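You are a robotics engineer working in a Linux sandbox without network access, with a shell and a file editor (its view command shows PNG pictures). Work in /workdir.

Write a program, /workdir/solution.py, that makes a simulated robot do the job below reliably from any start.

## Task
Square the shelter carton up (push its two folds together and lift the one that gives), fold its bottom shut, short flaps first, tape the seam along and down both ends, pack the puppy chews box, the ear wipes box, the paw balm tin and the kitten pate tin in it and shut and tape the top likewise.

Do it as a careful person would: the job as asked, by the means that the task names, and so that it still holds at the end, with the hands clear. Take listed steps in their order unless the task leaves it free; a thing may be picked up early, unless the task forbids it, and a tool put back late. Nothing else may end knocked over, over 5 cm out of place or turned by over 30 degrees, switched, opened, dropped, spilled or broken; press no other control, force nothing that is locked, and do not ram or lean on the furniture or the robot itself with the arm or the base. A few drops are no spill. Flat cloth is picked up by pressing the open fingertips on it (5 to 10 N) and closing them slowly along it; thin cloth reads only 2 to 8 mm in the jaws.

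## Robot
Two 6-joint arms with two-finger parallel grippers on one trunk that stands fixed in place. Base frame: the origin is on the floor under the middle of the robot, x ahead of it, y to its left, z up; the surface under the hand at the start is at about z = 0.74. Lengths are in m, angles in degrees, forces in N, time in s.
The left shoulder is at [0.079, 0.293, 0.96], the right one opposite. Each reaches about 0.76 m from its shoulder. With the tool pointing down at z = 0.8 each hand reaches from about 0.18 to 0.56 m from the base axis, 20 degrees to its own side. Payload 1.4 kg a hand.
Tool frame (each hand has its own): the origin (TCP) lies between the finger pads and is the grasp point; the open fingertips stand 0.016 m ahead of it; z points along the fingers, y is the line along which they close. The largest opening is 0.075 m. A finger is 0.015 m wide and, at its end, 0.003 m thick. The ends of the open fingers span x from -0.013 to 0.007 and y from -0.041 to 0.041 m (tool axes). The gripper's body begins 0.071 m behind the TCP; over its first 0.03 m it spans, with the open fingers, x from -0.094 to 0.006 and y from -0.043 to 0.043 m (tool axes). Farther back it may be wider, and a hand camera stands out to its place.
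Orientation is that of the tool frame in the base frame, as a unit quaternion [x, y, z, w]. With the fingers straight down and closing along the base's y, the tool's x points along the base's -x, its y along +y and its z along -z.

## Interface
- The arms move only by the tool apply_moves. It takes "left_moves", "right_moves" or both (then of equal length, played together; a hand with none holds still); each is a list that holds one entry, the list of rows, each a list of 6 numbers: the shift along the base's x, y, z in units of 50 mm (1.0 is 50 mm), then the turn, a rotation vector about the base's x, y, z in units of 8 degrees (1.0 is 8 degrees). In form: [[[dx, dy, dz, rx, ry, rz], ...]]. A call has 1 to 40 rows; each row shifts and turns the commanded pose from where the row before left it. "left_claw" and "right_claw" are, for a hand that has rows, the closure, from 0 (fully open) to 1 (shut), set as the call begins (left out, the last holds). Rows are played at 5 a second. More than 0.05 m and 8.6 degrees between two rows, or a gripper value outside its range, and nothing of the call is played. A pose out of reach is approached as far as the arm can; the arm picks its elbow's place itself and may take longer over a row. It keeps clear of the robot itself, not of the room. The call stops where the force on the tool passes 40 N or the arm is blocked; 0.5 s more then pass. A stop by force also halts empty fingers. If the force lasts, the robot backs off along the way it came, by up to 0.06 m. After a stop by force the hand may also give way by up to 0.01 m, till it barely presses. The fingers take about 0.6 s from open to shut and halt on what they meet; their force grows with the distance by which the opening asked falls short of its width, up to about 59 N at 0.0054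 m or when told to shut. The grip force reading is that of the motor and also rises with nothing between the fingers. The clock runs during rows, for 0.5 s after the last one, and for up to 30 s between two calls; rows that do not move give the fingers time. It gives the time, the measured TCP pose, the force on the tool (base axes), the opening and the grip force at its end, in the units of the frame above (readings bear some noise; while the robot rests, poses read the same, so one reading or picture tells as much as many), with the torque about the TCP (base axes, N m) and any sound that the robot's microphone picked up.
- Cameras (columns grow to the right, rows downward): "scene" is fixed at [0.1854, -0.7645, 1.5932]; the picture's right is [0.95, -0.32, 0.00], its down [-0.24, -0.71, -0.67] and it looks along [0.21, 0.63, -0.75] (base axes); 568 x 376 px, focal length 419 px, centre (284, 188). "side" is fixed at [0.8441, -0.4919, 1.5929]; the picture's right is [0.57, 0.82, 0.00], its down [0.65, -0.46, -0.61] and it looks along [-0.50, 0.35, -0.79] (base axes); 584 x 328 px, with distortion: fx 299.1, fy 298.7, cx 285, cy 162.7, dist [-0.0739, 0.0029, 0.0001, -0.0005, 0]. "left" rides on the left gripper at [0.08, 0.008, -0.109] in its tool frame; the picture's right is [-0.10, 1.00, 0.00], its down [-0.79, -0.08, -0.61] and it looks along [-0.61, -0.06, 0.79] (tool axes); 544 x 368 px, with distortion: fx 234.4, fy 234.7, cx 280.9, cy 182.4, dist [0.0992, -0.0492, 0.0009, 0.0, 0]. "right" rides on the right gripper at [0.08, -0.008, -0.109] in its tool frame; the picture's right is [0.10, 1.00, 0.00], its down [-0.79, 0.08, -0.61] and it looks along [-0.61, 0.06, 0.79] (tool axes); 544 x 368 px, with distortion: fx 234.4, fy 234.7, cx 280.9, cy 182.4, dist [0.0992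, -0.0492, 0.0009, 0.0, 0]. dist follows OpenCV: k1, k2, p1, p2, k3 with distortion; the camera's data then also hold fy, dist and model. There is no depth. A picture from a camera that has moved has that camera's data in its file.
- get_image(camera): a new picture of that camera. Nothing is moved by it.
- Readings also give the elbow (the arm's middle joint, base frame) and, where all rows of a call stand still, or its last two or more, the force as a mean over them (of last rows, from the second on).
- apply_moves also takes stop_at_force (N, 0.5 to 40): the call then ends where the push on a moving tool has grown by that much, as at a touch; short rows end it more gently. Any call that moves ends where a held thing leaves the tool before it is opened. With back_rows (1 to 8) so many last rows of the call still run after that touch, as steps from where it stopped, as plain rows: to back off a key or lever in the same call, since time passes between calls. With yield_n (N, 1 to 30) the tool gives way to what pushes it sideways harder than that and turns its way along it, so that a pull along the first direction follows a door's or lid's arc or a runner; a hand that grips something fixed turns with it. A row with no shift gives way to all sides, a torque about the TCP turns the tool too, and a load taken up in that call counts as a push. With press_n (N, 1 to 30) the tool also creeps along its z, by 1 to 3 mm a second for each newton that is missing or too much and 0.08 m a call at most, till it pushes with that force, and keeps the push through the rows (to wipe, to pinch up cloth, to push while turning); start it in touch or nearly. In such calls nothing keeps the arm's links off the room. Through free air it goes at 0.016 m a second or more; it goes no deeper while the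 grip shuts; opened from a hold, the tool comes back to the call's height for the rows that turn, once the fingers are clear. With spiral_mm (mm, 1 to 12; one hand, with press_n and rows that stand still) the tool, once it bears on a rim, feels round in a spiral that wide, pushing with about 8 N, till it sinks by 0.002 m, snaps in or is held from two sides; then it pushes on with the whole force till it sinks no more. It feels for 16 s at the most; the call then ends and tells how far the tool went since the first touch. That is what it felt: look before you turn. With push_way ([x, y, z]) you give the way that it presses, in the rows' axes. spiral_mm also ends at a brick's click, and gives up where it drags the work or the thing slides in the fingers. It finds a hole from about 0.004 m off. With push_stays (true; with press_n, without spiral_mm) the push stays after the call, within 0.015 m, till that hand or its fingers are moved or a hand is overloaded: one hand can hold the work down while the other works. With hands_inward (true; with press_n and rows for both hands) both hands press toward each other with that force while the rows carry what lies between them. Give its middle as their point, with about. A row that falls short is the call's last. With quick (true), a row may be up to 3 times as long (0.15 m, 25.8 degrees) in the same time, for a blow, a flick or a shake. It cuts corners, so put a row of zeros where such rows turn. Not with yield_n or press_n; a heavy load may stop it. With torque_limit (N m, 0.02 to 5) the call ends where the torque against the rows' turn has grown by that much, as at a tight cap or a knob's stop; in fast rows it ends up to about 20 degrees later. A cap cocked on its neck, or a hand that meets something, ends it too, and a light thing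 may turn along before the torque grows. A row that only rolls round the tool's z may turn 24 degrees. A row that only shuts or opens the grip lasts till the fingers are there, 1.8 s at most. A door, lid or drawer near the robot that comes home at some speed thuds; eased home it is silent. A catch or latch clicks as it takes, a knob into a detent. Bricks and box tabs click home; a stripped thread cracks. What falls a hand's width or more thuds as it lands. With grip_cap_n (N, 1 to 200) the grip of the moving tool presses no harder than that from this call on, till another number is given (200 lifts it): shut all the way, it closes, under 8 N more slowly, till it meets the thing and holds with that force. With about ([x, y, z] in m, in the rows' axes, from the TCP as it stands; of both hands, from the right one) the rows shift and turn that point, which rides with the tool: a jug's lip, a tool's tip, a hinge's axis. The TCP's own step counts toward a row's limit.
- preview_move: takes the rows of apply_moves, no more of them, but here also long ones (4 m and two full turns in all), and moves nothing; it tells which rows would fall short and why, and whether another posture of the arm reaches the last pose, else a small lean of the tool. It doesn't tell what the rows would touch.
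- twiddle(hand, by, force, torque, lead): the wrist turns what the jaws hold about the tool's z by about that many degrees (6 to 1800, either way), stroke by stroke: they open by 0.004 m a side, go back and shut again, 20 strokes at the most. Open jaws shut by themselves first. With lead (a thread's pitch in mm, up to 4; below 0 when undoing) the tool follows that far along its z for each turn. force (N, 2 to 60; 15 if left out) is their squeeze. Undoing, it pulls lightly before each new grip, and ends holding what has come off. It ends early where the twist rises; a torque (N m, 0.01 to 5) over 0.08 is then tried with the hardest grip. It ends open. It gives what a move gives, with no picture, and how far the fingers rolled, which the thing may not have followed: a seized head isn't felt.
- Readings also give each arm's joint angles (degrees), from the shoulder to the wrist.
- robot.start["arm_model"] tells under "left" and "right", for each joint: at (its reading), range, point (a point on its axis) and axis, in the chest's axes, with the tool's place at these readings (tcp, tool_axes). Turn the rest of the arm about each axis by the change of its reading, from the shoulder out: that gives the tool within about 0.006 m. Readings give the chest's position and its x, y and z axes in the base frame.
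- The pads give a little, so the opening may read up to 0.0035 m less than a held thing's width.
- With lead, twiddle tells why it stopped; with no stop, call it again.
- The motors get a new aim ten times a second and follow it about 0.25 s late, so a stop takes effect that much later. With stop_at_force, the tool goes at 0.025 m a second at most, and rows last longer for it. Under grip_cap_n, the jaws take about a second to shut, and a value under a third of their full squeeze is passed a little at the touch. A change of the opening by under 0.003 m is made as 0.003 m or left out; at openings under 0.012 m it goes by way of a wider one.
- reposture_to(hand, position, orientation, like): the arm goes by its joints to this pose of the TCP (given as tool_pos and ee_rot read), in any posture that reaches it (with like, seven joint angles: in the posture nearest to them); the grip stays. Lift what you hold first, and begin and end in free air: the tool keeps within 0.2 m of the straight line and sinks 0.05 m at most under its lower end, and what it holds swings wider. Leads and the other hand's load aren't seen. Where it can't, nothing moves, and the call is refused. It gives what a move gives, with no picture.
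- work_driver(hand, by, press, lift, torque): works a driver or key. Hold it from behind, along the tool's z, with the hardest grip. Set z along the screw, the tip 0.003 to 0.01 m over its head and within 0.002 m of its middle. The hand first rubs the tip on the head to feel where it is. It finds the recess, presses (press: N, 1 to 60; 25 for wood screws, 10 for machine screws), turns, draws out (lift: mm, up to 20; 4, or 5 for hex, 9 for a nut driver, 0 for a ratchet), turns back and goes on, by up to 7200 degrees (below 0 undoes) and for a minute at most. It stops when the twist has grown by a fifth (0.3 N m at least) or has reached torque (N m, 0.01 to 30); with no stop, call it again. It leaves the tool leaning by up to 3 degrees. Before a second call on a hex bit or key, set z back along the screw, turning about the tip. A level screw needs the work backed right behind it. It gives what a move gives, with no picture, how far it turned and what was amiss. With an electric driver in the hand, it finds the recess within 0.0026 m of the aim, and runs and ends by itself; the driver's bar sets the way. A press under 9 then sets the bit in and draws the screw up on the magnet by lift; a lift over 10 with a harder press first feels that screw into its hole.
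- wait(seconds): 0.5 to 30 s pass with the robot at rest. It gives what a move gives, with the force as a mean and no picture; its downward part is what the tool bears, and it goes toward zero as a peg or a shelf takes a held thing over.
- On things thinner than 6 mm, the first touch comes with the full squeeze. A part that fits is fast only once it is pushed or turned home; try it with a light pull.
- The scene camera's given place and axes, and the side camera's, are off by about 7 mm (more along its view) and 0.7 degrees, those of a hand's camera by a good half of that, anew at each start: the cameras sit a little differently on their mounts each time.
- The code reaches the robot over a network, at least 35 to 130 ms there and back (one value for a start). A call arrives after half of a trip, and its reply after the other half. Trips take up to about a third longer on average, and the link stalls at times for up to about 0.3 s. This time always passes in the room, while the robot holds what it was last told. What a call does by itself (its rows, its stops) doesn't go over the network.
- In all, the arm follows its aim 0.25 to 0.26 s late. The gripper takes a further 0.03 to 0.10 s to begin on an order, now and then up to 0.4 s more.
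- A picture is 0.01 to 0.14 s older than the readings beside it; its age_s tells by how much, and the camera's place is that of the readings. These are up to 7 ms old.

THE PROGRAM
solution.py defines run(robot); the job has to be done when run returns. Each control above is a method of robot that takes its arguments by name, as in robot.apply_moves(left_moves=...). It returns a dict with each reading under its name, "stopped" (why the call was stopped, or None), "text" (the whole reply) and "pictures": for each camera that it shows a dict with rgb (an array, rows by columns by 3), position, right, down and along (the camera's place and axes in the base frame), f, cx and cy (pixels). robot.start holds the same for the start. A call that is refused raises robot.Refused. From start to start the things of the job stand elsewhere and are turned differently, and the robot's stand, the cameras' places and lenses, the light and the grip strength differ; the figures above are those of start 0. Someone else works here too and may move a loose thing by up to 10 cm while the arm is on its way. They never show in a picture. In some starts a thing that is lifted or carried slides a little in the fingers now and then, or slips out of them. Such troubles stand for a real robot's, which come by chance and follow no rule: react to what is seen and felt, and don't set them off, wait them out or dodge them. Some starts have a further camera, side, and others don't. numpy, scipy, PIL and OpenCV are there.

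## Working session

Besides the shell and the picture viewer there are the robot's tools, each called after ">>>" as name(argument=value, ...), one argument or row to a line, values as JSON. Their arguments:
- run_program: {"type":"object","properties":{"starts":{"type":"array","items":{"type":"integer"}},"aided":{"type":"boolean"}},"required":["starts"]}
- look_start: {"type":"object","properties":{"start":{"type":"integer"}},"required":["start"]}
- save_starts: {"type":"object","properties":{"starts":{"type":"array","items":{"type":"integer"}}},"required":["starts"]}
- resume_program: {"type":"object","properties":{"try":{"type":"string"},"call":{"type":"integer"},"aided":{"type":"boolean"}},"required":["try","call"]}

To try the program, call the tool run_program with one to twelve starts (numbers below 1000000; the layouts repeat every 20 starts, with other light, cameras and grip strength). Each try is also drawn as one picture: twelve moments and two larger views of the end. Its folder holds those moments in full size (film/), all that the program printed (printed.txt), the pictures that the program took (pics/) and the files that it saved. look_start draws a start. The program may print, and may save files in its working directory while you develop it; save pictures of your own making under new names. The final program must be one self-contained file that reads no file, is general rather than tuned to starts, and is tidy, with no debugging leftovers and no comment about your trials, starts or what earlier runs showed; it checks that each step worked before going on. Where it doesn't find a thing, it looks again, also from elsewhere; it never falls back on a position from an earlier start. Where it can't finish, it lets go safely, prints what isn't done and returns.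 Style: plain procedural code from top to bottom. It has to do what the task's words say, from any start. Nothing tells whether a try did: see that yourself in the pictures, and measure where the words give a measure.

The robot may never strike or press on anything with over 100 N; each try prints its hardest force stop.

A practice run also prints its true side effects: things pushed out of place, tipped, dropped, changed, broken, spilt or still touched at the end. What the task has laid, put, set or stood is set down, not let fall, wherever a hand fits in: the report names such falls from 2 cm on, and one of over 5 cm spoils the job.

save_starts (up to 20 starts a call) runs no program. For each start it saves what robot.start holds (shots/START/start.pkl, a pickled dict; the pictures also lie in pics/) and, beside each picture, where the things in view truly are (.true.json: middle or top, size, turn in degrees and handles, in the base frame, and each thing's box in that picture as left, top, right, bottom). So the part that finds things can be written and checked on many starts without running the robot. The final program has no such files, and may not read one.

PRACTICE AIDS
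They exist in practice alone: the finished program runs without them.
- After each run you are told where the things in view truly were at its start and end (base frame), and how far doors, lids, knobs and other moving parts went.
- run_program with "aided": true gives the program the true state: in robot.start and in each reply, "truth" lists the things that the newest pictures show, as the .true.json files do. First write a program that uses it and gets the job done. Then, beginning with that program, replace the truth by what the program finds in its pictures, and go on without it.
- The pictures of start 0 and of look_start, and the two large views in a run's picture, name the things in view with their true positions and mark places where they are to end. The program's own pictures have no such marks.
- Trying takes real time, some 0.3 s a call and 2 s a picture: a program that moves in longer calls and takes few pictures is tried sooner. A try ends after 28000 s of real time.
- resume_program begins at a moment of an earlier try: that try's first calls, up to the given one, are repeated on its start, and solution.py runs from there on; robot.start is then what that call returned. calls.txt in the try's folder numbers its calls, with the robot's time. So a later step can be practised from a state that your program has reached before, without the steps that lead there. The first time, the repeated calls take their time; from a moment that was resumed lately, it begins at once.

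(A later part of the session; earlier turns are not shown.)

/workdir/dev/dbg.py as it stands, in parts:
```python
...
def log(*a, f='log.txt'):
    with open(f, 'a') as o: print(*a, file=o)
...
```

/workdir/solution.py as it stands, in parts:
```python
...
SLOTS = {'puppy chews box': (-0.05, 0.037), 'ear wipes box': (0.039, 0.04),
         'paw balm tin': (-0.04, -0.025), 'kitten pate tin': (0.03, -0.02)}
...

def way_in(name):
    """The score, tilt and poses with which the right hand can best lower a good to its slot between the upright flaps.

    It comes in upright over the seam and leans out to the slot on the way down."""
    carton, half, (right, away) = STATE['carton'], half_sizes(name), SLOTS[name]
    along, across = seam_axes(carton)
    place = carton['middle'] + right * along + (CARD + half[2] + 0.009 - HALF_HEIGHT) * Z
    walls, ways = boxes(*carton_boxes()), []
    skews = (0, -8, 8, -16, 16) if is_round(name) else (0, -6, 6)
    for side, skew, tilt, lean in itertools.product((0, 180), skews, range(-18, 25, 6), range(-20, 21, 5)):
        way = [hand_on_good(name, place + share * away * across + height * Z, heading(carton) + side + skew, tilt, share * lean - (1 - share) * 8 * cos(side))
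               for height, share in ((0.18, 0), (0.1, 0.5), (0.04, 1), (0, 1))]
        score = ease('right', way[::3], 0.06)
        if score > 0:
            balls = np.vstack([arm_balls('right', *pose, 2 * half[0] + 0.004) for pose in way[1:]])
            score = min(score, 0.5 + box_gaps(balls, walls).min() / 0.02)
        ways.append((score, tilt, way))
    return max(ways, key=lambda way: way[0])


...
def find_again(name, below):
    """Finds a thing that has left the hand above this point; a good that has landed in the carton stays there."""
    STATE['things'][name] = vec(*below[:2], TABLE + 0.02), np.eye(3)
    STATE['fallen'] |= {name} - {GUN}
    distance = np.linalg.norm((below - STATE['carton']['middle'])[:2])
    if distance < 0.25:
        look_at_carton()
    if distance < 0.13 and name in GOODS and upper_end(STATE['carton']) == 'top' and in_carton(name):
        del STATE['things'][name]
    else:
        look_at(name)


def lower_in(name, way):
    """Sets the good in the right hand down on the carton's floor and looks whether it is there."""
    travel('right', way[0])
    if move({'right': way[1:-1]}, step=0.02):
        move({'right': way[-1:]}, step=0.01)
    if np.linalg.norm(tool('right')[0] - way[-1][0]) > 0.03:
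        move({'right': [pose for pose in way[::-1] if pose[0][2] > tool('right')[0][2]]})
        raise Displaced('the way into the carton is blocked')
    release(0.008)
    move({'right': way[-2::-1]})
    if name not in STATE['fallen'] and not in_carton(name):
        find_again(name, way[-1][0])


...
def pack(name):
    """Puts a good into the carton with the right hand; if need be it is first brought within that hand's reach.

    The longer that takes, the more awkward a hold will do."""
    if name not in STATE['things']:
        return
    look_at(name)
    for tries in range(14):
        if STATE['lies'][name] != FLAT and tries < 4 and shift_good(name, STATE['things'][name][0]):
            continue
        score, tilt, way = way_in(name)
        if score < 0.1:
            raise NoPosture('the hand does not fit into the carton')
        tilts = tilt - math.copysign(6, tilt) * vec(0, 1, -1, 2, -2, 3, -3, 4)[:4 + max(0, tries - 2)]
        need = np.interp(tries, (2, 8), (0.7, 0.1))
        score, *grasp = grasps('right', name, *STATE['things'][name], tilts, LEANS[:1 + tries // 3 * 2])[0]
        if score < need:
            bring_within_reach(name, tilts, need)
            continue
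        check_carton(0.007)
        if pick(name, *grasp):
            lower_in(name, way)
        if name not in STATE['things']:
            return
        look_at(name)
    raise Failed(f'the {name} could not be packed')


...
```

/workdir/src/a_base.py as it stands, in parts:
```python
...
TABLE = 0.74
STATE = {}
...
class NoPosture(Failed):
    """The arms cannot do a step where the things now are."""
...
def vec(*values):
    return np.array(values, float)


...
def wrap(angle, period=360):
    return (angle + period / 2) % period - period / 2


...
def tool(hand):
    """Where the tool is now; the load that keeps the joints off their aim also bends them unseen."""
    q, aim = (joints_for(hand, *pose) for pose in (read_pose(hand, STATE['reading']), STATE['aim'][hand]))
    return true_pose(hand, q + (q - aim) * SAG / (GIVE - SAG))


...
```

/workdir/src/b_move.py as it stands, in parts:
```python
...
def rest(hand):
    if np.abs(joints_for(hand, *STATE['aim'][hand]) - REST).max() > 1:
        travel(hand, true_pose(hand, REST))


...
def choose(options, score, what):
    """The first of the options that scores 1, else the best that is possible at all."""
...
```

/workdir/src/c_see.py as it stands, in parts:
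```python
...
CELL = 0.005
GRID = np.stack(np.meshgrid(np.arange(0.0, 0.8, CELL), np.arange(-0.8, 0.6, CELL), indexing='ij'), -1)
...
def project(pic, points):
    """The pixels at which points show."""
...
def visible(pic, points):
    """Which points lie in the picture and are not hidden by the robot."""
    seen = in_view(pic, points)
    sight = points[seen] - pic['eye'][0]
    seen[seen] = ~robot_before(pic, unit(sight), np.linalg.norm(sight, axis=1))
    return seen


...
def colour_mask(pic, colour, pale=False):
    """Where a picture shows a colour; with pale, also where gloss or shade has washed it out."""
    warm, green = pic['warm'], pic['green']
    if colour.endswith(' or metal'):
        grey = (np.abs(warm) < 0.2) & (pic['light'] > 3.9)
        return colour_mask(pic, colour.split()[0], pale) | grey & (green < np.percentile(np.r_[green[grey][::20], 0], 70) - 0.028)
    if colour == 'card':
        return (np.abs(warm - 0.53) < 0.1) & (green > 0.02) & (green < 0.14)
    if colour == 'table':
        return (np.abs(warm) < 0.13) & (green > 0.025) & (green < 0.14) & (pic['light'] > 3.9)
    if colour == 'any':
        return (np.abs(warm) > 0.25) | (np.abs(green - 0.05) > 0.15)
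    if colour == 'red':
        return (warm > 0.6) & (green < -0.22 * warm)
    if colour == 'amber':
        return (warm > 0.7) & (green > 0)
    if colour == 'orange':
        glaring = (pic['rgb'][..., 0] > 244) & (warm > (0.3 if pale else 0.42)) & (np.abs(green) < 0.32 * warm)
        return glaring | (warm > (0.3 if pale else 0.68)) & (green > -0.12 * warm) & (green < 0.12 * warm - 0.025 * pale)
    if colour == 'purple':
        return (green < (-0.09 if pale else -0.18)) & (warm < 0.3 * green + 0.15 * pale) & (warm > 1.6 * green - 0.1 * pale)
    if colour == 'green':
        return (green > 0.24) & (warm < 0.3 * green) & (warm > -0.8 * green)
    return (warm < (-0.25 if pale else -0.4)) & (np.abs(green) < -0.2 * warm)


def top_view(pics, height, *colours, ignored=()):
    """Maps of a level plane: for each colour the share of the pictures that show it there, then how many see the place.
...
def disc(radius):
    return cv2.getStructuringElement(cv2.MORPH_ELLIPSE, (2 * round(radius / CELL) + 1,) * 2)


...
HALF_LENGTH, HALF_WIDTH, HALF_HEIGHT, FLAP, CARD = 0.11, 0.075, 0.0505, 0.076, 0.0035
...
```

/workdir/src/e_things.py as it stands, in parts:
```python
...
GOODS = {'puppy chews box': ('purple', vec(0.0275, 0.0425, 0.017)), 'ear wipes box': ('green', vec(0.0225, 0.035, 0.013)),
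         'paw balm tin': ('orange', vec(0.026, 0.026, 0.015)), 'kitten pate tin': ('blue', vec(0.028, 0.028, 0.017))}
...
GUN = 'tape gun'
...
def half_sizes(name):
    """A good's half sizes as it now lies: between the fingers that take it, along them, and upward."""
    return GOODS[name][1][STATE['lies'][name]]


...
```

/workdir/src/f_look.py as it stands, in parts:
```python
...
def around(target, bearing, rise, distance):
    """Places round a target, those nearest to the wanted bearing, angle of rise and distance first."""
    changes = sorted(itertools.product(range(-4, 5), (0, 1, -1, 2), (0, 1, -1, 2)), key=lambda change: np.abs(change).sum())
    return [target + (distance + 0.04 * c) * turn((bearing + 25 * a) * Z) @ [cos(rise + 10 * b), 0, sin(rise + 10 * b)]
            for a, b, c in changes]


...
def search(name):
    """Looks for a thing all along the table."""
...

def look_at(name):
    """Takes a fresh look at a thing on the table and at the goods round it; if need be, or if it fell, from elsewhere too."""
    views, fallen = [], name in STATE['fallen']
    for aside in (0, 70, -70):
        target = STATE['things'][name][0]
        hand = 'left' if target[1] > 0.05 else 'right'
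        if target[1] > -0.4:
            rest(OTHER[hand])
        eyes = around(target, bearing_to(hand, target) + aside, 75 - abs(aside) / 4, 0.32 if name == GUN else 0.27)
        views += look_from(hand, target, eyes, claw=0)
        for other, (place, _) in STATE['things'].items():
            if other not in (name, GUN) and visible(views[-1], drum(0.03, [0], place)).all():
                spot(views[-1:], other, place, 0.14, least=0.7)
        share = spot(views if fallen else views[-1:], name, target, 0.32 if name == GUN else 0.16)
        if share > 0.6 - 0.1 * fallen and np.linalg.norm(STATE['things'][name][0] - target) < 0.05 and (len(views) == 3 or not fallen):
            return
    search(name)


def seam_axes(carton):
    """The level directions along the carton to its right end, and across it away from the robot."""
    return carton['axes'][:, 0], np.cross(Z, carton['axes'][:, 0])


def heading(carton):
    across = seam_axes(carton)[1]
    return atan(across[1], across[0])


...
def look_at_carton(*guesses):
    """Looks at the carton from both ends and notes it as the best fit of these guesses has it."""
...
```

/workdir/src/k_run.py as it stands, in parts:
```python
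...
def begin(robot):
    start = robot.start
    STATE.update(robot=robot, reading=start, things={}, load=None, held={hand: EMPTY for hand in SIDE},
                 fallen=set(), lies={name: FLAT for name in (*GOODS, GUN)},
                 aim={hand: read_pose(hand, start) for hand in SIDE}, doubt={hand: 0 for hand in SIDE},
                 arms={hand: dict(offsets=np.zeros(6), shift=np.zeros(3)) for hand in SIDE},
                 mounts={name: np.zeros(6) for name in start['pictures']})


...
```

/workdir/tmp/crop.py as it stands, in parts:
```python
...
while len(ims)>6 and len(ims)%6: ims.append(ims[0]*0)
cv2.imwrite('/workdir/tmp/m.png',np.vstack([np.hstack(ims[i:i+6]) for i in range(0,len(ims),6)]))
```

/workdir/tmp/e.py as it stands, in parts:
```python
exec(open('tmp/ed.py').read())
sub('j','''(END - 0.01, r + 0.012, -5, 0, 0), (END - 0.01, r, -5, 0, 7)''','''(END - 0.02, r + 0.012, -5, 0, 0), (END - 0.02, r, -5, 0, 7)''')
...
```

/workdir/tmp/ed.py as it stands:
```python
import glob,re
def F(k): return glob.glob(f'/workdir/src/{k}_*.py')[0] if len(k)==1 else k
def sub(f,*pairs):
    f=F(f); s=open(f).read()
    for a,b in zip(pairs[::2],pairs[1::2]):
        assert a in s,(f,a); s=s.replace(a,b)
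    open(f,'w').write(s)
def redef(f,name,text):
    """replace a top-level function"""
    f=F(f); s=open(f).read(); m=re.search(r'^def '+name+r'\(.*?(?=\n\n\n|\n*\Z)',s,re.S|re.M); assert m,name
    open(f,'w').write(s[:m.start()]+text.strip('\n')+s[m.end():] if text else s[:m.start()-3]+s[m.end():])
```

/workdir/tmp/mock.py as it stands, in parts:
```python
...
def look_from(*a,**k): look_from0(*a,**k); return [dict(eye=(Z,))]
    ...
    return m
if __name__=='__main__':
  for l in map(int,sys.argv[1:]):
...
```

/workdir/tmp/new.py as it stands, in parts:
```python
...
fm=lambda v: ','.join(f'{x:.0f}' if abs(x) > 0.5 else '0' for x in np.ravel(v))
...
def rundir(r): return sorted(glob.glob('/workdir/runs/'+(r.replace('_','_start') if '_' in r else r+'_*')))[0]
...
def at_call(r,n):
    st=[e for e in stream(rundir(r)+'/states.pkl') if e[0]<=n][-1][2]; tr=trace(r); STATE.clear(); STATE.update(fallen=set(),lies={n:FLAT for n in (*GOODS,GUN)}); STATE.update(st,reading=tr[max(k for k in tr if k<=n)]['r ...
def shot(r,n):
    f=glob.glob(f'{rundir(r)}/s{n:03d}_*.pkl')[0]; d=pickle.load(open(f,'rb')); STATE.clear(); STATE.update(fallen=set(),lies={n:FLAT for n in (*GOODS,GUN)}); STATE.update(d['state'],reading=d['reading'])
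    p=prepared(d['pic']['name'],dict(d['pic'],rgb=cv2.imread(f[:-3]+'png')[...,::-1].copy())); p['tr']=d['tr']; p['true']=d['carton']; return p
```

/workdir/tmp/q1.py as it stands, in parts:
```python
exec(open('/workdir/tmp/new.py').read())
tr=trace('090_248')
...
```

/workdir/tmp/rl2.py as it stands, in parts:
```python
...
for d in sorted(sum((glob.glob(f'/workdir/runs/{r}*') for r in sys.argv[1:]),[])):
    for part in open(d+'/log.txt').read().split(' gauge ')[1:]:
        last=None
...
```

```bash
cd /workdir && cat dev/dbg.py | head -120; ls runs | cut -d_ -f1 | uniq -c | tail -22 | tr '\n' ' '
```

```text
# ================================================================ DEBUG LAYER (dev builds only)
import pickle, base64, sys, time, traceback
np.set_printoptions(precision=4, suppress=True, linewidth=200)
fm = lambda v: ','.join(f'{x:.0f}' if abs(x) > 0.5 else '0' for x in np.ravel(v))
DBG = dict(n=0, tr={}, now={})
def log(*a, f='log.txt'):
    with open(f, 'a') as o: print(*a, file=o)
def note(*a):
    log(*a, f='sum.txt'); log('##', *a)
def short(t): return t['name'].replace('shelter carton ', '')
def true_carton(tr):
    th = [tr[n]['now'] if n != 'back wall' else 180 - tr[n]['now'] for n in ('left wall', 'right wall', 'back wall') if n in tr]
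    if not th: return None
    names = ['front', 'back', 'left', 'right']
    c = dict(middle=0 * Z, axes=np.eye(3), shear=th[0], **{e: np.array([(tr.get(f'{w} {e} flap') or DBG['tr'].get(f'{w} {e} flap') or {'now': 0})['now'] for w in names], float) for e in ('bottom', 'top')})
    mids = panels(c)[0]; A = []; B = []
    for i, w in enumerate(names):
        for j, n in enumerate(('shelter carton' if w == 'front' else w + ' wall', w + ' bottom flap', w + ' top flap')):
            if n in tr: A.append(mids[3 * i + j]); B.append(tr[n]['centre'])
    if len(A) < 3: return None
    A = np.array(A); B = np.array(B)
    if np.linalg.svd(A - A.mean(0))[1][1] < 0.03: return None
    R = Rotation.align_vectors(B - B.mean(0), A - A.mean(0))[0].as_matrix()
    return dict(c, middle=B.mean(0) - R @ A.mean(0), axes=R)
def show_carton(c):
    R = c['axes']; f = np.cross(Z, R[:, 0])
    return f"C {fm(c['middle'] * 1000)} y{heading(c):.0f} p{atan(R[2, 1], R[:, 1] @ f):.0f} r{np.degrees(np.arcsin(R[2, 0])):.0f} s{c['shear']:.0f} b{fm(c['bottom'])} t{fm(c['top'])}"
def caller():
    names = [f.name for f in traceback.extract_stack()[:-2] if f.name not in ('move', 'together', 'g', 'grip', 'roll', 'play', '<genexpr>')]
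    return names[-1]
def caller2(): return [f.name for f in traceback.extract_stack()[:-3] if f.name not in ('move', 'together', 'g', 'grip', 'roll', '<listcomp>', 'play', '<genexpr>')][-1]
pick0 = pick
def pick(name, *a):
    DBG.update(name=name, picking=1); r = pick0(name, *a); DBG['picking'] = 0
    (log if r else note)(f"   {DBG['n']} pick {name.split()[1]} {a[0]} {fm(a[1:])} {r}"); return r
class Proxy:
    def __init__(s, r): s.r = r; s.start = r.start; s.Refused = r.Refused; s.keep(r.start)
    def keep(s, r):
        DBG['now'] = {short(t): t for t in r.get('truth') or []}
        for n in (*GOODS, 'red tape gun'):
            if n in DBG['now'] and 'arms' in STATE and 'left_tool_pos' in r:
                q = np.array(DBG['now'][n]['centre']); hs = [STATE['load']['hand']] if STATE.get('load') and n.endswith(STATE['load']['name']) else []
                if hs:
                    p, R = true_pose(hs[0], joints_for(hs[0], *read_pose(hs[0], r))); q = R.T @ (q - p)
                was = DBG.setdefault('rel', {}).get(n)
                if not was or was[0] != hs or DBG.get('picking'): DBG['rel'][n] = hs, q
                elif np.linalg.norm(q - was[1]) > 0.011: (log if (caller2() == 'release' and np.linalg.norm(q - was[1]) < 0.022) or ('gun' in n and hs and np.linalg.norm(q - was[1]) < 0.016) or (not hs and n in GOODS and n not in STATE['things']) else note)(f"   *{DBG['n']} {caller2()} {n.split()[-2]} {'slid' if hs else 'moved'} {fm((q - was[1]) * 1000)}"); DBG['rel'][n] = hs, q
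        DBG['tr'].update(DBG['now']); c = true_carton(DBG['now']); o = DBG.get('carton')
        if c and o and caller2() in ('travel', 'pack', 'lower_in', 'release', 'photograph', 'take_gun', 'lay_gun', 'pick') and (np.linalg.norm(c['middle'] - o['middle']) > 0.006 or abs(heading(c) - heading(o)) > 3): note(f"   *{DBG['n']} {caller2()} carton moved {fm((c['middle'] - o['middle']) * 1000)} y{heading(c) - heading(o):.0f}")
        if c: DBG['carton'] = c
        return c
    def apply_moves(s, **k):
        r = s.r.apply_moves(**k); DBG['n'] += 1; c = s.keep(r); o = f"{DBG['n']} {caller()}"
        for h in SIDE:
            if h + '_moves' in k:
                p, R = true_pose(h, joints_for(h, *read_pose(h, r)))
                o += f" |{h[0]} {fm((p + FINGER * R[:, 2]) * 1000)} F{fm(r[h + '_contact_force'])}" + (f" w{r[h + '_gripper_width'] * 1000:.0f}" if h + '_claw' in k else '')
        if c and show_carton(c) != DBG.get('said'): DBG['said'] = show_carton(c); o += ' | ' + DBG['said']
        log(o)
        odd = {a: b for a, b in r.items() if b and a not in ('text', 'clock', 'truth', 'pictures') and not a.startswith(('left_', 'right_', 'chest', 'left joints', 'right joints', 'stops so far', 'stopped in'))}
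        if odd:
            text = ' '.join(f'{a}: {b}'[:70] for a, b in odd.items())
            (log if list(odd) == ['heard'] and set(text[7:].split(', ')) <= {'rip', 'snap'} else note)(f"   !{DBG['n']} {caller()} {text}")
        with open('trace.pkl', 'ab') as f: pickle.dump(dict(n=DBG['n'], k=k, r={a: b for a, b in r.items() if a not in ('pictures', 'text')}), f)
        return r
    def get_image(s, **k):
        r = s.r.get_image(**k); DBG['n'] += 1; s.keep(r); return r
def spy(name, show):
    f = globals()[name]
    def g(*a, **k):
        r = f(*a, **k); t = show(r, *a)
        if t: note(f"   {DBG['n']} {t}")
        return r
    globals()[name] = g
recover0 = recover_load
def recover_load(): note(f"   {DBG['n']} SLIPPED {STATE['load']['name']}"); recover0()
check0 = check_carton
def check_carton(*a):
    try: check0(*a); DBG.pop('share', 0)
    except Displaced: note(f"   {DBG['n']} DISPLACED {DBG.pop('share', 0):.2f}"); raise
def plain_state(): return {k: v for k, v in STATE.items() if k not in ('robot', 'reading', 'last look')}
def keep_pic(pic, *a):
    pickle.dump(dict(pic={k: v for k, v in pic.items() if k not in ('rgb', 'warm', 'light', 'green')}, state=plain_state(), tr=DBG['tr'], carton=DBG.get('carton'),
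                     reading={a: b for a, b in STATE['reading'].items() if a not in ('pictures', 'text', 'truth')}), open(f"s{DBG['n']:03d}_{pic['name']}.pkl", 'wb'))
    cv2.imwrite(f"s{DBG['n']:03d}_{pic['name']}.png", pic['rgb'][..., ::-1])
def keep_state(*a):
    with open('states.pkl', 'ab') as f: pickle.dump((DBG['n'], None, plain_state()), f)
def say_spot(r, pics, name, near, within):
    if within == 0.14 and not r: return
    t = DBG['tr'].get('red tape gun' if name == GUN else name)
    if not r: return f'spot {name} FAILED'
    p, R = STATE['things'][name]
    if not t: return f'spot {name.split()[1]} {r:.2f} {fm(p[:2] * 1000)}'
    e = (p - t['centre'])[:2] * 1000; a = 0 if name.endswith('tin') else wrap(atan(R[1, 0], R[0, 0]) - t['yaw'], 90)
    text = f"spot {name.split()[1]} {r:.2f} err {fm(e)} a{a:.0f}"
    if abs(p[2] - t['centre'][2]) > 0.004 or STATE['lies'][name] != FLAT: return text + f" Z {p[2] * 1000:.0f} true {t['centre'][2] * 1000:.0f} n{len(pics)}"
    if r < 0.4 or np.abs(e).max() > 9 or abs(a) > 5: return text
    log('##', text)
def say_carton(c, *a):
    t = DBG.get('carton'); end = upper_end(c)
    if not t: return f"look {DBG.get('share', 0):.2f} " + show_carton(c)
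    sh = DBG.pop('share', 0); text = f"look {sh:.2f} err {fm((c['middle'] - t['middle']) * 1000)} y{heading(c) - heading(t):.0f} s{c['shear'] - t['shear']:.0f} f{fm(c[end] - t[end])} TRUE {show_carton(t)}"
    if not a and not sh: return text.split(' y')[0]
    if sh < 0.6 or np.abs(c['middle'] - t['middle']).max() > 0.008 or abs(heading(c) - heading(t)) > 3 or abs(c['shear'] - t['shear']) > 4: return text
    log('##', text)
spy('prepared', keep_pic); spy('move', keep_state); spy('spot', say_spot); spy('look_at_carton', say_carton)
spy('bare_spots', lambda r, *a: r and f'bare {r}'); spy('in_carton', lambda r, n: not r and 'not seen in carton')
spy('fit_carton', lambda r, *a: DBG.update(share=max(r[1], DBG.get('share', 0))))
spy('calibrate', lambda r, *a: f'calibrated {r:.2f} ' + say_carton(STATE['carton']))
def gun_off(p, R, t):
    """true minus believed: along the gun at its middle; sideways at handle, middle, roller"""
    c, h = R.T @ (t['centre'] - p), R.T @ (t['handles'][0] - p)
    return vec(c[0], c[1], h[2], c[2], c[2] + (c[2] - h[2]) * 0.1415 / (c[0] - h[0])) * 1000
gauge0 = gauge_gun
def gauge_gun():
    was = gun_in_hand(); gauge0(); t = DBG['tr']['red tape gun']; note(f"   {DBG['n']} gauge {fm(gun_off(*was, t))} -> {fm(gun_off(*gun_in_hand(), t))}")
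def say_roller(e, right, up):
    t, c = DBG['now'].get('red tape gun'), DBG.get('carton'); p, R = gun_in_hand()
      1 064       1 065       1 066       3 067       1 068       1 069       1 070       6 071       1 072       7 073       1 074       8 075       1 076       1 077       8 078       8 079       4 080       1 081      10 082      12 083       1 084      12 090 
```

```bash
cd /workdir && cat > tmp/ic.py <<'E'
exec(open('/workdir/tmp/new.py').read())
import re
def dataset(runs=('070','072','074','077','078','079','082','083','090')):
    out=[]
    for run in runs:
        for d in sorted(glob.glob(f'/workdir/runs/{run}_*')):
            L=open(d+'/log.txt').read().split('\n'); r=d.split('/')[-1].replace('start',''); step=None
            for i,l in enumerate(L):
                m=re.match(r'## (\d+) (.*) @',l)
                if m: step=m.group(2)
                if re.match(r'\d+ lower_in',l):
                    n=int(l.split()[0])+1
                    if os.path.exists(f'{d}/s{n:03d}_right.pkl') and any(re.match(f'{n-2} release',x) for x in L[i-4:i]): out.append((r,n,step[9:]))
    return out
def rel(p,name):
    c=p['true']; t=p['tr'][name]; A=np.array(seam_axes(c))
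    return np.r_[A@(t['centre']-c['middle'])*1000,(t['centre'][2]-TABLE-GOODS[name][1][2])*1000, wrap(t['yaw']-heading(c),90) if 'box' in name else 0]
if __name__=='__main__':
    D=dataset(); S={n:[] for n in GOODS}
    for r,n,name in D:
        try: p=shot(r,n)
        except Exception as e: continue
        v=rel(p,name); S[name].append(v)
        if np.abs(v[:2]-1000*np.array(SLOTS[name])).max()>11 or v[2]>11 or abs(v[3])>12: print(r,n,name,fm(v))
    for n in S:
        a=np.array(S[n]); print(n,len(a),SLOTS[n],'median',fm(np.median(a,0)),'5%',fm(np.percentile(a,5,0)),'95%',fm(np.percentile(a,95,0)))
E
python3 tmp/ic.py
```

```text
082_43 314 ear wipes box 25,41,7,4
082_43 364 kitten pate tin 17,-20,6,0
082_67 377 paw balm tin -24,-25,6,0
082_81 307 puppy chews box -33,33,7,3
082_81 345 ear wipes box 39,42,24,8
083_51 391 kitten pate tin 57,-23,7,0
083_52 377 kitten pate tin 56,-18,7,0
090_208 407 kitten pate tin 23,-26,18,0
090_241 328 puppy chews box -34,30,7,2
090_241 365 ear wipes box 42,39,23,10
090_241 395 kitten pate tin 55,-21,7,0
090_243 318 ear wipes box 28,45,7,9
090_248 325 puppy chews box -38,29,7,3
090_248 523 kitten pate tin 60,-19,7,0
090_249 331 paw balm tin -27,-25,6,0
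090_255 341 paw balm tin -26,-25,6,0
090_261 339 puppy chews box -39,32,7,4
090_261 374 ear wipes box 36,39,23,13
puppy chews box 29 (-0.05, 0.037) median -52,41,7,-5 5% -57,31,7,-7 95% -35,44,7,3
ear wipes box 31 (0.039, 0.04) median 36,43,7,2 5% 28,39,7,-2 95% 42,46,23,10
paw balm tin 30 (-0.04, -0.025) median -36,-27,7,0 5% -42,-32,6,0 95% -27,-24,7,0
kitten pate tin 29 (0.03, -0.02) median 28,-19,6,0 5% 22,-23,6,0 95% 57,-15,7,0
```

```bash
cd /workdir && cat > tmp/ic2.py <<'E'
exec(open('/workdir/tmp/ic.py').read().split("if __name__")[0])
D=dataset(); D.append(('090_248',505,'ear wipes box'))
order=list(GOODS)
def area(p,name,colour=None):
    carton=STATE['carton']; half=GOODS[name][1]
    inside = (np.abs((GRID - carton['middle'][:2]) @ np.array(seam_axes(carton))[:, :2].T) < (HALF_LENGTH, HALF_WIDTH)).all(2)
    return top_view([p], 2 * (CARD + half[2]), colour or GOODS[name][0])[0][inside].sum() * CELL ** 2*1e4
S={(n,k):[] for n in GOODS for k in (0,1)}
for r,n,name in D:
    try: p=shot(r,n)
    except Exception as e: continue
    for g in GOODS:
        if order.index(g)>=order.index(name): S[g,int(g==name)].append((round(float(area(p,g)),1),r,n))
for k,v in S.items():
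    v.sort(); print(k,len(v),v[:3] if k[1] else v[-5:])
p=shot('090_248',505); m=colour_mask(p,'orange'); im=p['rgb'].copy(); im[m]=(0,255,255)
q=shot('090_249',331); m=colour_mask(q,'orange'); im2=q['rgb'].copy(); im2[m]=(0,255,255)
cv2.imwrite('tmp/m.png',np.vstack([np.hstack([im,im2]),np.hstack([shot('090_208',407)['rgb'],q['rgb']])])[...,::-1])
E
python3 tmp/ic2.py
```

```text
('puppy chews box', 0) 0 []
('puppy chews box', 1) 29 [(4.2, '090_248', 325), (12.2, '083_42', 291), (12.5, '083_51', 308)]
('ear wipes box', 0) 29 [(0.0, '090_243', 302), (0.0, '090_248', 325), (0.0, '090_249', 290), (0.0, '090_255', 300), (0.0, '090_261', 339)]
('ear wipes box', 1) 32 [(0.0, '090_248', 505), (9.0, '083_52', 327), (9.2, '082_43', 314)]
('paw balm tin', 0) 61 [(27.0, '083_36', 289), (30.5, '090_222', 316), (36.2, '090_248', 325), (41.5, '090_243', 302), (53.2, '082_49', 303)]
('paw balm tin', 1) 30 [(11.8, '083_68', 359), (13.2, '083_39', 367), (14.0, '090_255', 341)]
('kitten pate tin', 0) 91 [(0.0, '090_255', 325), (0.0, '090_255', 341), (0.0, '090_261', 339), (0.0, '090_261', 374), (0.0, '090_261', 390)]
('kitten pate tin', 1) 29 [(9.8, '090_248', 523), (13.0, '083_52', 377), (14.2, '083_51', 391)]
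```

View /workdir/tmp/m.png

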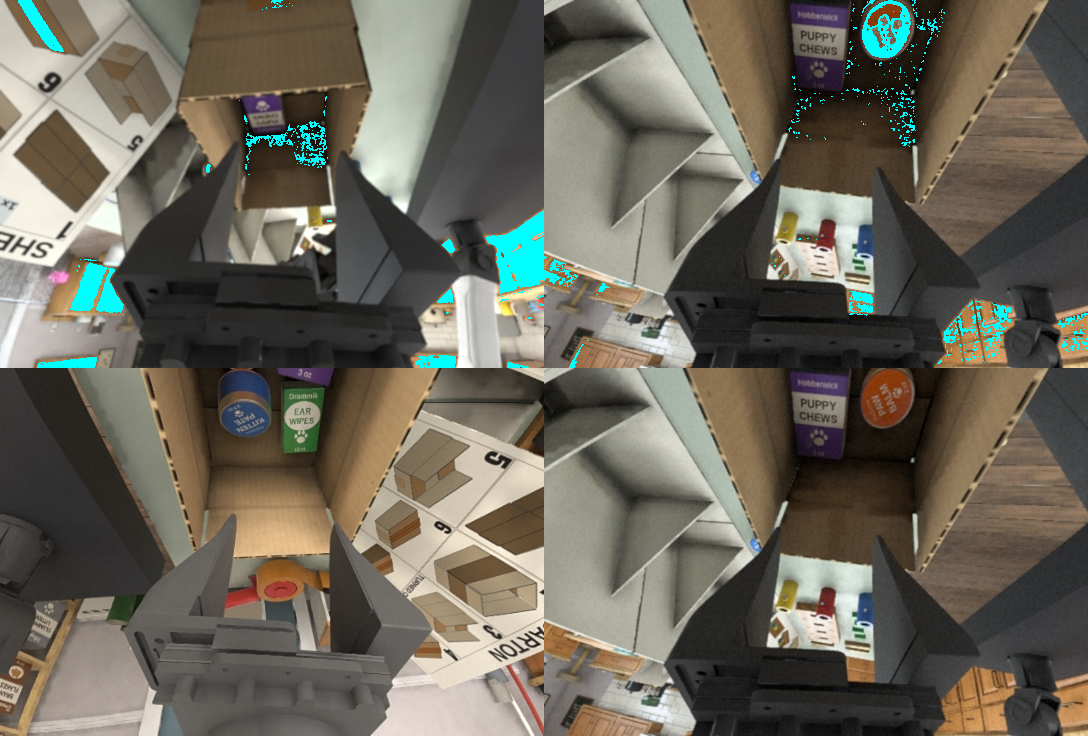

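```bash
cd /workdir && cat > tmp/ic3.py <<'E'
exec(open('/workdir/tmp/ic.py').read().split("if __name__")[0])
D=dataset(); order=list(GOODS)
rows=[]
for r,n,name in D:
    try: p=shot(r,n)
    except Exception as e: continue
    carton=STATE['carton']
    inside = (np.abs((GRID - carton['middle'][:2]) @ np.array(seam_axes(carton))[:, :2].T) < (HALF_LENGTH, HALF_WIDTH)).all(2)
    pts=np.column_stack([GRID[inside],np.full(inside.sum(),TABLE+0.037)]); pts=pts[visible(p,pts)]
    px=project(p,pts).round().astype(int); w,g,l=[p[k][px[:,1],px[:,0]] for k in('warm','green','light')]
    red=p['rgb'][px[:,1],px[:,0],0]
    if name=='paw balm tin':
        d=np.linalg.norm(pts[:,:2]-p['tr'][name]['centre'][:2],axis=1)<0.02; d&=w>0.6
        rows.append((1,r,np.percentile(w[d],[25,50]),np.percentile(g[d]/w[d],[10,90]),np.percentile(l[d],[25]),np.percentile(red[d],[25])))
    elif order.index(name)<2:
        d=w>0.68
        if d.sum()>10: rows.append((0,r,np.sort(w)[[-10,-3]],np.percentile(g[d]/w[d],[10,90]),np.percentile(l[d],[90]),np.percentile(red[d],[90])))
for x in sorted(rows,key=lambda x:(x[0],x[2][0])): print(x[0],x[1],*[np.round(v,2) for v in x[2:]])
E
python3 tmp/ic3.py | awk 'NR>8' | head -40; ls runs/090_start248/film | tail -4
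```

```text
0 090_243 [0.77 0.86] [0.04 0.2 ] [3.01] [26.]
0 090_255 [0.79 0.87] [0.01 0.19] [3.53] [42.]
0 090_210 [0.8  0.97] [0.16 0.53] [3.31] [32.5]
0 090_227 [0.8  0.93] [0.05 0.12] [3.4] [39.]
0 090_261 [0.81 0.9 ] [0.05 0.15] [2.92] [23.]
0 090_241 [0.82 0.88] [0.04 0.14] [3.17] [30.]
0 083_39 [0.82 0.97] [0.09 0.14] [3.63] [45.8]
0 082_81 [0.83 0.87] [0.02 0.15] [3.21] [32.1]
0 083_42 [0.83 0.9 ] [0.03 0.14] [3.36] [38.]
0 082_81 [0.85 0.89] [0.11 0.18] [3.23] [35.4]
0 090_237 [0.85 0.93] [-0.03  0.13] [3.53] [44.5]
0 090_248 [0.85 0.92] [0.08 0.17] [3.1] [29.]
0 083_51 [0.86 1.  ] [0.05 0.14] [3.56] [47.9]
0 082_67 [0.86 0.99] [-0.06  0.12] [3.43] [39.]
0 090_222 [0.87 1.02] [0.01 0.11] [3.5] [45.]
0 090_261 [0.87 0.9 ] [0.11 0.46] [3.11] [28.2]
0 090_249 [0.88 1.08] [0.01 0.19] [3.33] [35.6]
0 082_55 [0.88 0.92] [0.07 0.13] [3.66] [49.2]
0 083_38 [0.89 0.98] [0.06 0.16] [3.35] [38.]
0 090_236 [0.89 1.03] [0.01 0.17] [3.49] [41.]
0 090_243 [0.9  0.98] [-0.02  0.15] [2.98] [25.]
0 082_64 [0.91 0.95] [0.04 0.24] [3.37] [36.5]
0 090_210 [0.91 1.05] [0.12 0.2 ] [3.38] [40.]
0 083_68 [0.92 1.03] [0.01 0.12] [3.32] [34.]
0 083_45 [0.92 0.99] [-0.    0.15] [3.64] [48.3]
0 082_53 [0.95 1.02] [0.07 0.2 ] [3.5] [42.]
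0 082_60 [0.96 1.06] [-0.01  0.09] [3.41] [39.]
0 083_50 [0.99 1.03] [0.08 0.18] [3.48] [45.]
0 090_248 [0.99 1.09] [0.08 0.14] [3.59] [48.]
0 083_52 [1.01 1.19] [0.04 0.19] [3.4] [38.]
0 082_49 [1.01 1.16] [0.04 0.11] [3.62] [52.]
0 083_77 [1.02 1.08] [0.04 0.17] [3.53] [42.4]
0 082_43 [1.02 1.26] [0.02 0.17] [3.49] [45.]
0 083_36 [1.06 1.23] [0.01 0.13] [3.63] [50.7]
1 082_54 [0.76 0.86] [-0.15 -0.07] [4.03] [92.5]
1 083_42 [0.79 0.99] [-0.15 -0.02] [4.26] [115.]
1 090_237 [0.8  0.91] [-0.19 -0.01] [4.11] [101.]
1 083_51 [0.81 0.93] [-0.15 -0.08] [4.3] [129.]
1 090_227 [0.82 1.01] [-0.12 -0.05] [4.37] [144.]
1 090_210 [0.82 0.98] [-0.09  0.06] [4.09] [107.25]
08_1185s.png
09_1246s.png
10_1299s.png
11_1453s.png
```

```bash
cd /workdir && cat > tmp/ic4.py <<'E'
exec(open('/workdir/tmp/ic.py').read().split("if __name__")[0])
D=dataset(); D.append(('090_248',505,'ear wipes box'))
order=list(GOODS); cm=colour_mask
def colour_mask(pic,c,pale=False):
    w,g,l=pic['warm'],pic['green'],pic['light']
    if c=='o1': return cm(pic,'orange')&(l>3.7)
    if c=='o2': return (w>0.68)&(g>-0.2*w)&(g<0.12*w)&(l>3.7)
    if c=='o3': return (w>0.6)&(g<0.03*w)&(l>3.7)
    if c=='nc': return (w<0.25)|(w>0.6)&(g<0.03*w)&(l>3.7)
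    return cm(pic,c,pale)
S={}
for r,n,name in D:
    if order.index(name)>2: continue
    try: p=shot(r,n)
    except Exception as e: continue
    carton=STATE['carton']
    inside = (np.abs((GRID - carton['middle'][:2]) @ np.array(seam_axes(carton))[:, :2].T) < (HALF_LENGTH, HALF_WIDTH)).all(2)
    for c,m in zip(('o1','o2','o3'),top_view([p],0.037,'o1','o2','o3')): S.setdefault((c,name=='paw balm tin'),[]).append((round(float(m[inside].sum()*.25),1),r,n))
for k,v in sorted(S.items()):
    v.sort(); print(k,len(v),v[:3] if k[1] else v[-4:])
a=cv2.imread('runs/090_start248/s503_left.png'); b=cv2.imread('runs/090_start248/s501_right.png'); c=cv2.resize(cv2.imread('runs/090_start248/film/11_1453s.png'),(1088,700))
cv2.imwrite('tmp/m.png',np.vstack([np.hstack([a,b]),c]))
E
python3 tmp/ic4.py
```

```text
('o1', False) 61 [(1.0, '083_36', 289), (1.2, '082_49', 303), (1.5, '083_45', 278), (2.5, '090_248', 325)]
('o1', True) 30 [(2.8, '090_243', 343), (4.8, '082_60', 341), (5.0, '090_237', 405)]
('o2', False) 61 [(1.0, '083_36', 289), (1.2, '082_49', 303), (1.5, '083_45', 278), (2.5, '090_248', 325)]
('o2', True) 30 [(3.5, '090_243', 343), (9.2, '083_38', 328), (10.2, '082_49', 344)]
('o3', False) 61 [(0.2, '082_43', 300), (0.2, '083_36', 289), (0.5, '083_45', 278), (1.0, '090_237', 323)]
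('o3', True) 30 [(3.8, '090_243', 343), (5.2, '082_53', 322), (7.0, '083_39', 367)]
```

View /workdir/tmp/m.png

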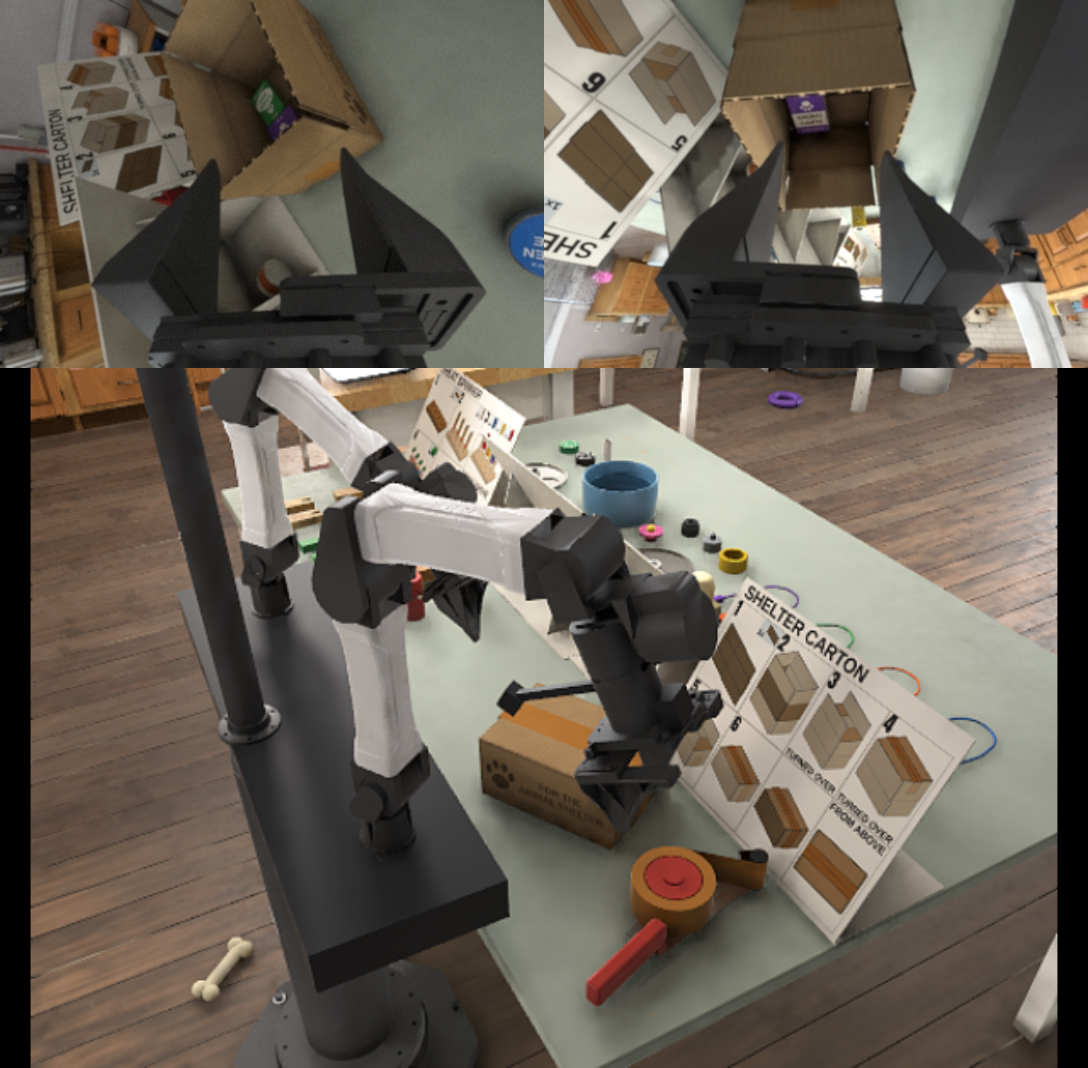

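```bash
cd /workdir && grep -n "stop_at_force" src/*.py | cut -c1-170; cat tmp/all.sh; cat tmp/mock.py 2>/dev/null | head -90
```

```text
export OMP_NUM_THREADS=1 OPENBLAS_NUM_THREADS=1; cd /workdir; python3 tmp/mock.py ${1:-0 1 2 3 4 5 6 7 8 9} > tmp/o0 2>&1 & python3 tmp/mock.py ${2:-10 11 12 13 14 15 16 17 18 19} > tmp/o1 2>&1; wait; cat tmp/o0 tmp/o1
"""kinematic run of the whole job without perception: python3 tmp/mock.py layouts..."""
exec(open('/workdir/tmp/new.py').read())
import traceback
LAY=pickle.load(open('/workdir/tmp/lay.pkl','rb'))
class Mock:
    class Refused(Exception): pass
    def __init__(s,start): s.start=start; s.r={k:v for k,v in start.items() if k!='pictures'}; s.r['stopped']=None; s.c={h:read_pose(h,start) for h in SIDE}; s.n=0
    def apply_moves(s,**k):
        for h in SIDE:
            if h+'_moves' in k:
                p,R=s.c[h]; rows=k[h+'_moves'][0]; assert 1<=len(rows)<=40
                for row in rows:
                    assert np.linalg.norm(row[:3])<=1.0001 and np.linalg.norm(row[3:])<=1.07,row
                    p=p+np.array(row[:3])*.05; R=turn(np.array(row[3:])*8)@R
                s.c[h]=p,R; s.r[h+'_tool_pos']=list(p); s.r[h+'_ee_rot']=list(Rotation.from_matrix(R).as_quat())
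                tp=true_pose(h,joints_for(h,p,R))[0]; e=next((v for a,v in UNL[::-1] if np.linalg.norm(a-tp)<.0004),None)
                if e: p,R=chain(h,motor_angles(h,*e))[:2]; s.r[h+'_tool_pos']=list(p); s.r[h+'_ee_rot']=list(Rotation.from_matrix(R).as_quat())
                if h+'_claw' in k:
                    w=(1-k[h+'_claw'])*.075
                    for n,(c,A) in STATE['things'].items():
                        if np.linalg.norm((c+A@HANDLE if n==GUN else c)-true_pose(h,joints_for(h,p,R))[0])<.025: w=max(w,.022 if n==GUN else 2*half_sizes(n)[0])
                    s.r[h+'_gripper_width']=w; s.r[h+'_grip_force']=10
        s.n+=1; s.r['clock']+=.7+.2*len(rows); return dict(s.r)
UNL=[]; loaded0=loaded
def loaded(h,p,R,F):
    o=loaded0(h,p,R,F); UNL.append((o[0],(p,R))); del UNL[:-80]; return o
def photograph(*n): STATE['np']=STATE.get('np',0)+len(n); return []
def table_beside(*a): return .13
def spot(*a,**k): return 1.0
def in_carton(*a): return True
def visible(*a): return np.zeros(1)
def card_covered(p,c): return 0
def located(p): return p
def fit_parts(pics,n,p,R,s): return (p,R),99,1
look_from0=look_from
def look_from(*a,**k): look_from0(*a,**k); return [dict(eye=(Z,))]
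def fit_carton(pics,g): fit_carton.k=getattr(fit_carton,'k',0)+1; return g,1-fit_carton.k*1e-5
def TUBES(l):
    c={tuple(t['centre']) for f in glob.glob(f'/workdir/shots/{l}/pics/*.true.json') for t in json.load(open(f))['things'] if t['name']=='treat tube'}
    if not c: return []
    c=vec(*min(c)); i=LAY[l]['into']; return [c+k*.11*i-.012*(k>1)*np.cross(Z,i) for k in range(3)]
def survey():
    e=LAY[L]; STATE['carton']=dict(middle=e['c'],axes=turn(e['yaw']*Z),shear=2.,bottom=np.zeros(4),top=np.zeros(4)); i=e['into']; A=np.array([i,np.cross(Z,i),Z])
    edge=vec(*e['c'][:2],TABLE); edge=edge+(e['edge']-edge@i)*i; STATE.update(edge=edge,inward=i,room=furniture(edge,A))
    for n,t in e['items'].items(): STATE['things'][n]=vec(*t['centre']),turn(t['yaw']*Z)
    R=turn(e['gy']*Z); STATE['things'][GUN]=vec(*e['hub'],TABLE+GUN_HEIGHT)-R@ROLL,R
    STATE['room']+=[(vec(*c[:2],TABLE+.043),np.eye(3),(.026,.033,.043)) for c in TUBES(L)]
    for h in SIDE: grip(h,1); rest(h)
OUT=[]
def spy(name,show):
    f=globals()[name]
    def g(*a,**k):
        r=f(*a,**k); t=show(r,*a)
        if t: OUT.append(t)
        return r
    globals()[name]=g
if os.path.exists('/workdir/tmp/spies.py'): exec(open('/workdir/tmp/spies.py').read())
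def setup(l):
    global L; L=l%20; STATE.clear(); OUT.clear(); m=Mock(load_start(L)); begin(m)
    if l>=20:
        d=np.random.default_rng(l)
        for h in SIDE:
            q=joints_for(h,*read_pose(h,m.r)); STATE['arms'][h]['offsets']=np.clip(d.normal(0,1,6),-1.8,1.8)*[.25,.3,.25,1.5,1.5,2.6]+[0,.5,0,-1.5,0,0]; STATE['arms'][h]['shift']=chain(h,q)[0]-true_pose(h,q)[0]
    return m
if __name__=='__main__':
  for l in map(int,sys.argv[1:]):
    m=setup(l); t0=time.time()
    for k,(name,f) in enumerate(job()):
        try: f()
        except Failed as e: OUT.append(f'FAIL {k} {name}: {e} @'+'<'.join(f'{x.name}:{x.lineno}' for x in traceback.extract_tb(e.__traceback__)[-1:0:-1] if x.name!='g')); break
    print(l,f"x{STATE['bench'][0]*100:.0f}",*OUT,flush=True)
```

```bash
cd /workdir && python3 - <<'E'
exec(open('tmp/ed.py').read())
sub('c','''    if colour == 'red':''','''    if colour == 'print':
        return (warm < 0.25) | (warm > 0.6) & (green < 0.03 * warm) & (pic['light'] > 3.7)
    if colour == 'red':''')
redef('g','in_carton','''def look_inside():
    """Looks down into the carton and notes which cells of its floor are taken; tells which goods show there by their colour."""
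    carton = STATE['carton']
    floor = vec(*carton['middle'][:2], TABLE)
    cells = (GRID - floor[:2]) @ np.array(seam_axes(carton))[:, :2].T
    rest('left')
    pics = look_from('right', floor, around(floor, heading(carton) - 90, 88, 0.38), claw=0)
    taken, *colours, _ = top_view(pics, 0.037, 'print', *(colour for colour, _ in GOODS.values()))
    taken *= (np.abs(cells) < (HALF_LENGTH, HALF_WIDTH)).all(2)
    STATE['taken'] = cells[cv2.morphologyEx(cv2.morphologyEx(taken, cv2.MORPH_CLOSE, disc(0.01)), cv2.MORPH_OPEN, disc(0.005)) > 0]
    return [name for name, colour in zip(GOODS, colours) if (colour * taken).sum() * CELL ** 2 > 0.00025]


def in_carton(name):
    """Whether a good has joined those in the carton: its colour shows there, or more of the floor is taken than before."""
    before = len(STATE['taken'])
    return name in look_inside() or (len(STATE['taken']) - before) * CELL ** 2 > 0.001
''')
sub('g','''def way_in(name):
    """The score, tilt and poses with which the right hand can best lower a good to its slot between the upright flaps.
''','''def free_slot(name):
    """A good's own slot, or the nearest place to it that is clear of what already lies in the carton."""
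    half, own = half_sizes(name), vec(*SLOTS[name])

    def cost(slot):
        along, across = np.abs(STATE['taken'] - slot).T
        overlaps = np.maximum(half[1] + 0.015 - along[across < half[0] - 0.004], 0)
        return overlaps.sum() / 3 + np.linalg.norm(slot - own)

    return min((vec(right, away) for right in np.arange(-0.055, 0.056, 0.001) for away in (own[1], 0.015 - own[1])), key=cost)


def way_in(name, right, away):
    """The score, tilt and poses with which the right hand can best lower a good to a slot between the upright flaps.
''',
"carton, half, (right, away) = STATE['carton'], half_sizes(name), SLOTS[name]","carton, half = STATE['carton'], half_sizes(name)",
'''    distance = np.linalg.norm((below - STATE['carton']['middle'])[:2])
    if distance < 0.25:
        look_at_carton()
    if distance < 0.13 and name''','''    by_carton = np.linalg.norm((below - STATE['carton']['middle'])[:2]) < 0.25
    if by_carton:
        look_at_carton()
    if by_carton and name''',
'''way[-1:]}, step=0.01)
    if np.linalg.norm(tool('right')[0] - way[-1][0]) > 0.03:''','''way[-1:]}, step=0.01, stop_at_force=15)
    if np.linalg.norm(tool('right')[0] - way[-1][0]) > 0.035:''',
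'''        return
    look_at(name)
    for tries''','''        return
    look_inside()
    look_at(name)
    for tries''',
'''        score, tilt, way = way_in(name)
        if score < 0.1:
            raise NoPosture('the hand does not fit into the carton')
''','''        ways = (way_in(name, *slot) for slot in np.linspace(free_slot(name), SLOTS[name], 3))
        _, tilt, way = choose(ways, lambda way: way[0] > 0.1, 'reach into the carton')
''')
sub('k',"fallen=set(), lies","fallen=set(), taken=np.zeros((0, 2)), lies")
E
cat > tmp/slot.py <<'E'
exec(open('/workdir/tmp/mock.py').read().split("if __name__")[0])
for r in ('090_248','090_241','090_208','090_227','090_222','090_236','090_243','083_51'):
    L_=open(rundir(r)+'/log.txt').read(); import re
    n=int(re.search(r'## 13 .* @(\d+)',L_).group(1)); at_call(r,n); STATE['lies']={n:FLAT for n in (*GOODS,GUN)}
    o=[]
    for name,rs in (('puppy chews box',[-.05,-.055]),('ear wipes box',(.039,.047,.055)),('paw balm tin',(-.04,-.055)),('kitten pate tin',(.03,.055))):
        o.append(' '.join('%.2f/%d'%way_in(name,x,SLOTS[name][1])[:2] for x in rs))
    print(r,fm(STATE['carton']['middle']*1000),'%.0f'%heading(STATE['carton']),' | '.join(o),flush=True)
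E
OMP_NUM_THREADS=1 python3 tmp/slot.py
```

```text
090_248 367,-171,792 -16 0.50/-18 0.25/-18 | 0.43/-12 0.50/-6 0.45/-6 | 0.70/-18 0.23/-18 | 0.43/-18 0.47/-12
090_241 374,-139,792 0 0.45/-18 0.21/18 | 0.69/-18 0.49/-6 0.49/-6 | 0.62/-18 0.31/0 | 0.39/-12 0.45/-12
090_208 340,-172,792 -2 0.44/24 0.31/24 | 0.73/-18 0.51/-18 0.50/-6 | 0.60/-18 0.32/0 | 0.39/-12 0.42/-12
090_227 484,-176,793 1 0.75/24 0.75/24 | 0.82/-18 0.58/-18 0.48/-12 | 0.50/-18 0.31/-12 | 0.45/-12 0.45/-12
090_222 375,-166,792 -0 0.39/24 0.27/24 | 0.63/-18 0.52/-18 0.44/-18 | 0.54/-18 0.32/0 | 0.40/-12 0.43/-18
090_236 410,-167,792 -1 0.77/24 0.66/24 | 0.74/-18 0.61/-18 0.49/-12 | 0.58/-18 0.37/0 | 0.49/-12 0.46/-12
090_243 408,-169,799 1 0.66/24 0.49/0 | 0.69/-18 0.61/-18 0.49/-12 | 0.43/-18 0.36/0 | 0.51/-12 0.49/-12
083_51 410,-167,792 -1 0.75/24 0.64/24 | 0.69/-18 0.55/-18 0.47/-12 | 0.53/-18 0.35/0 | 0.45/-12 0.45/-12
```

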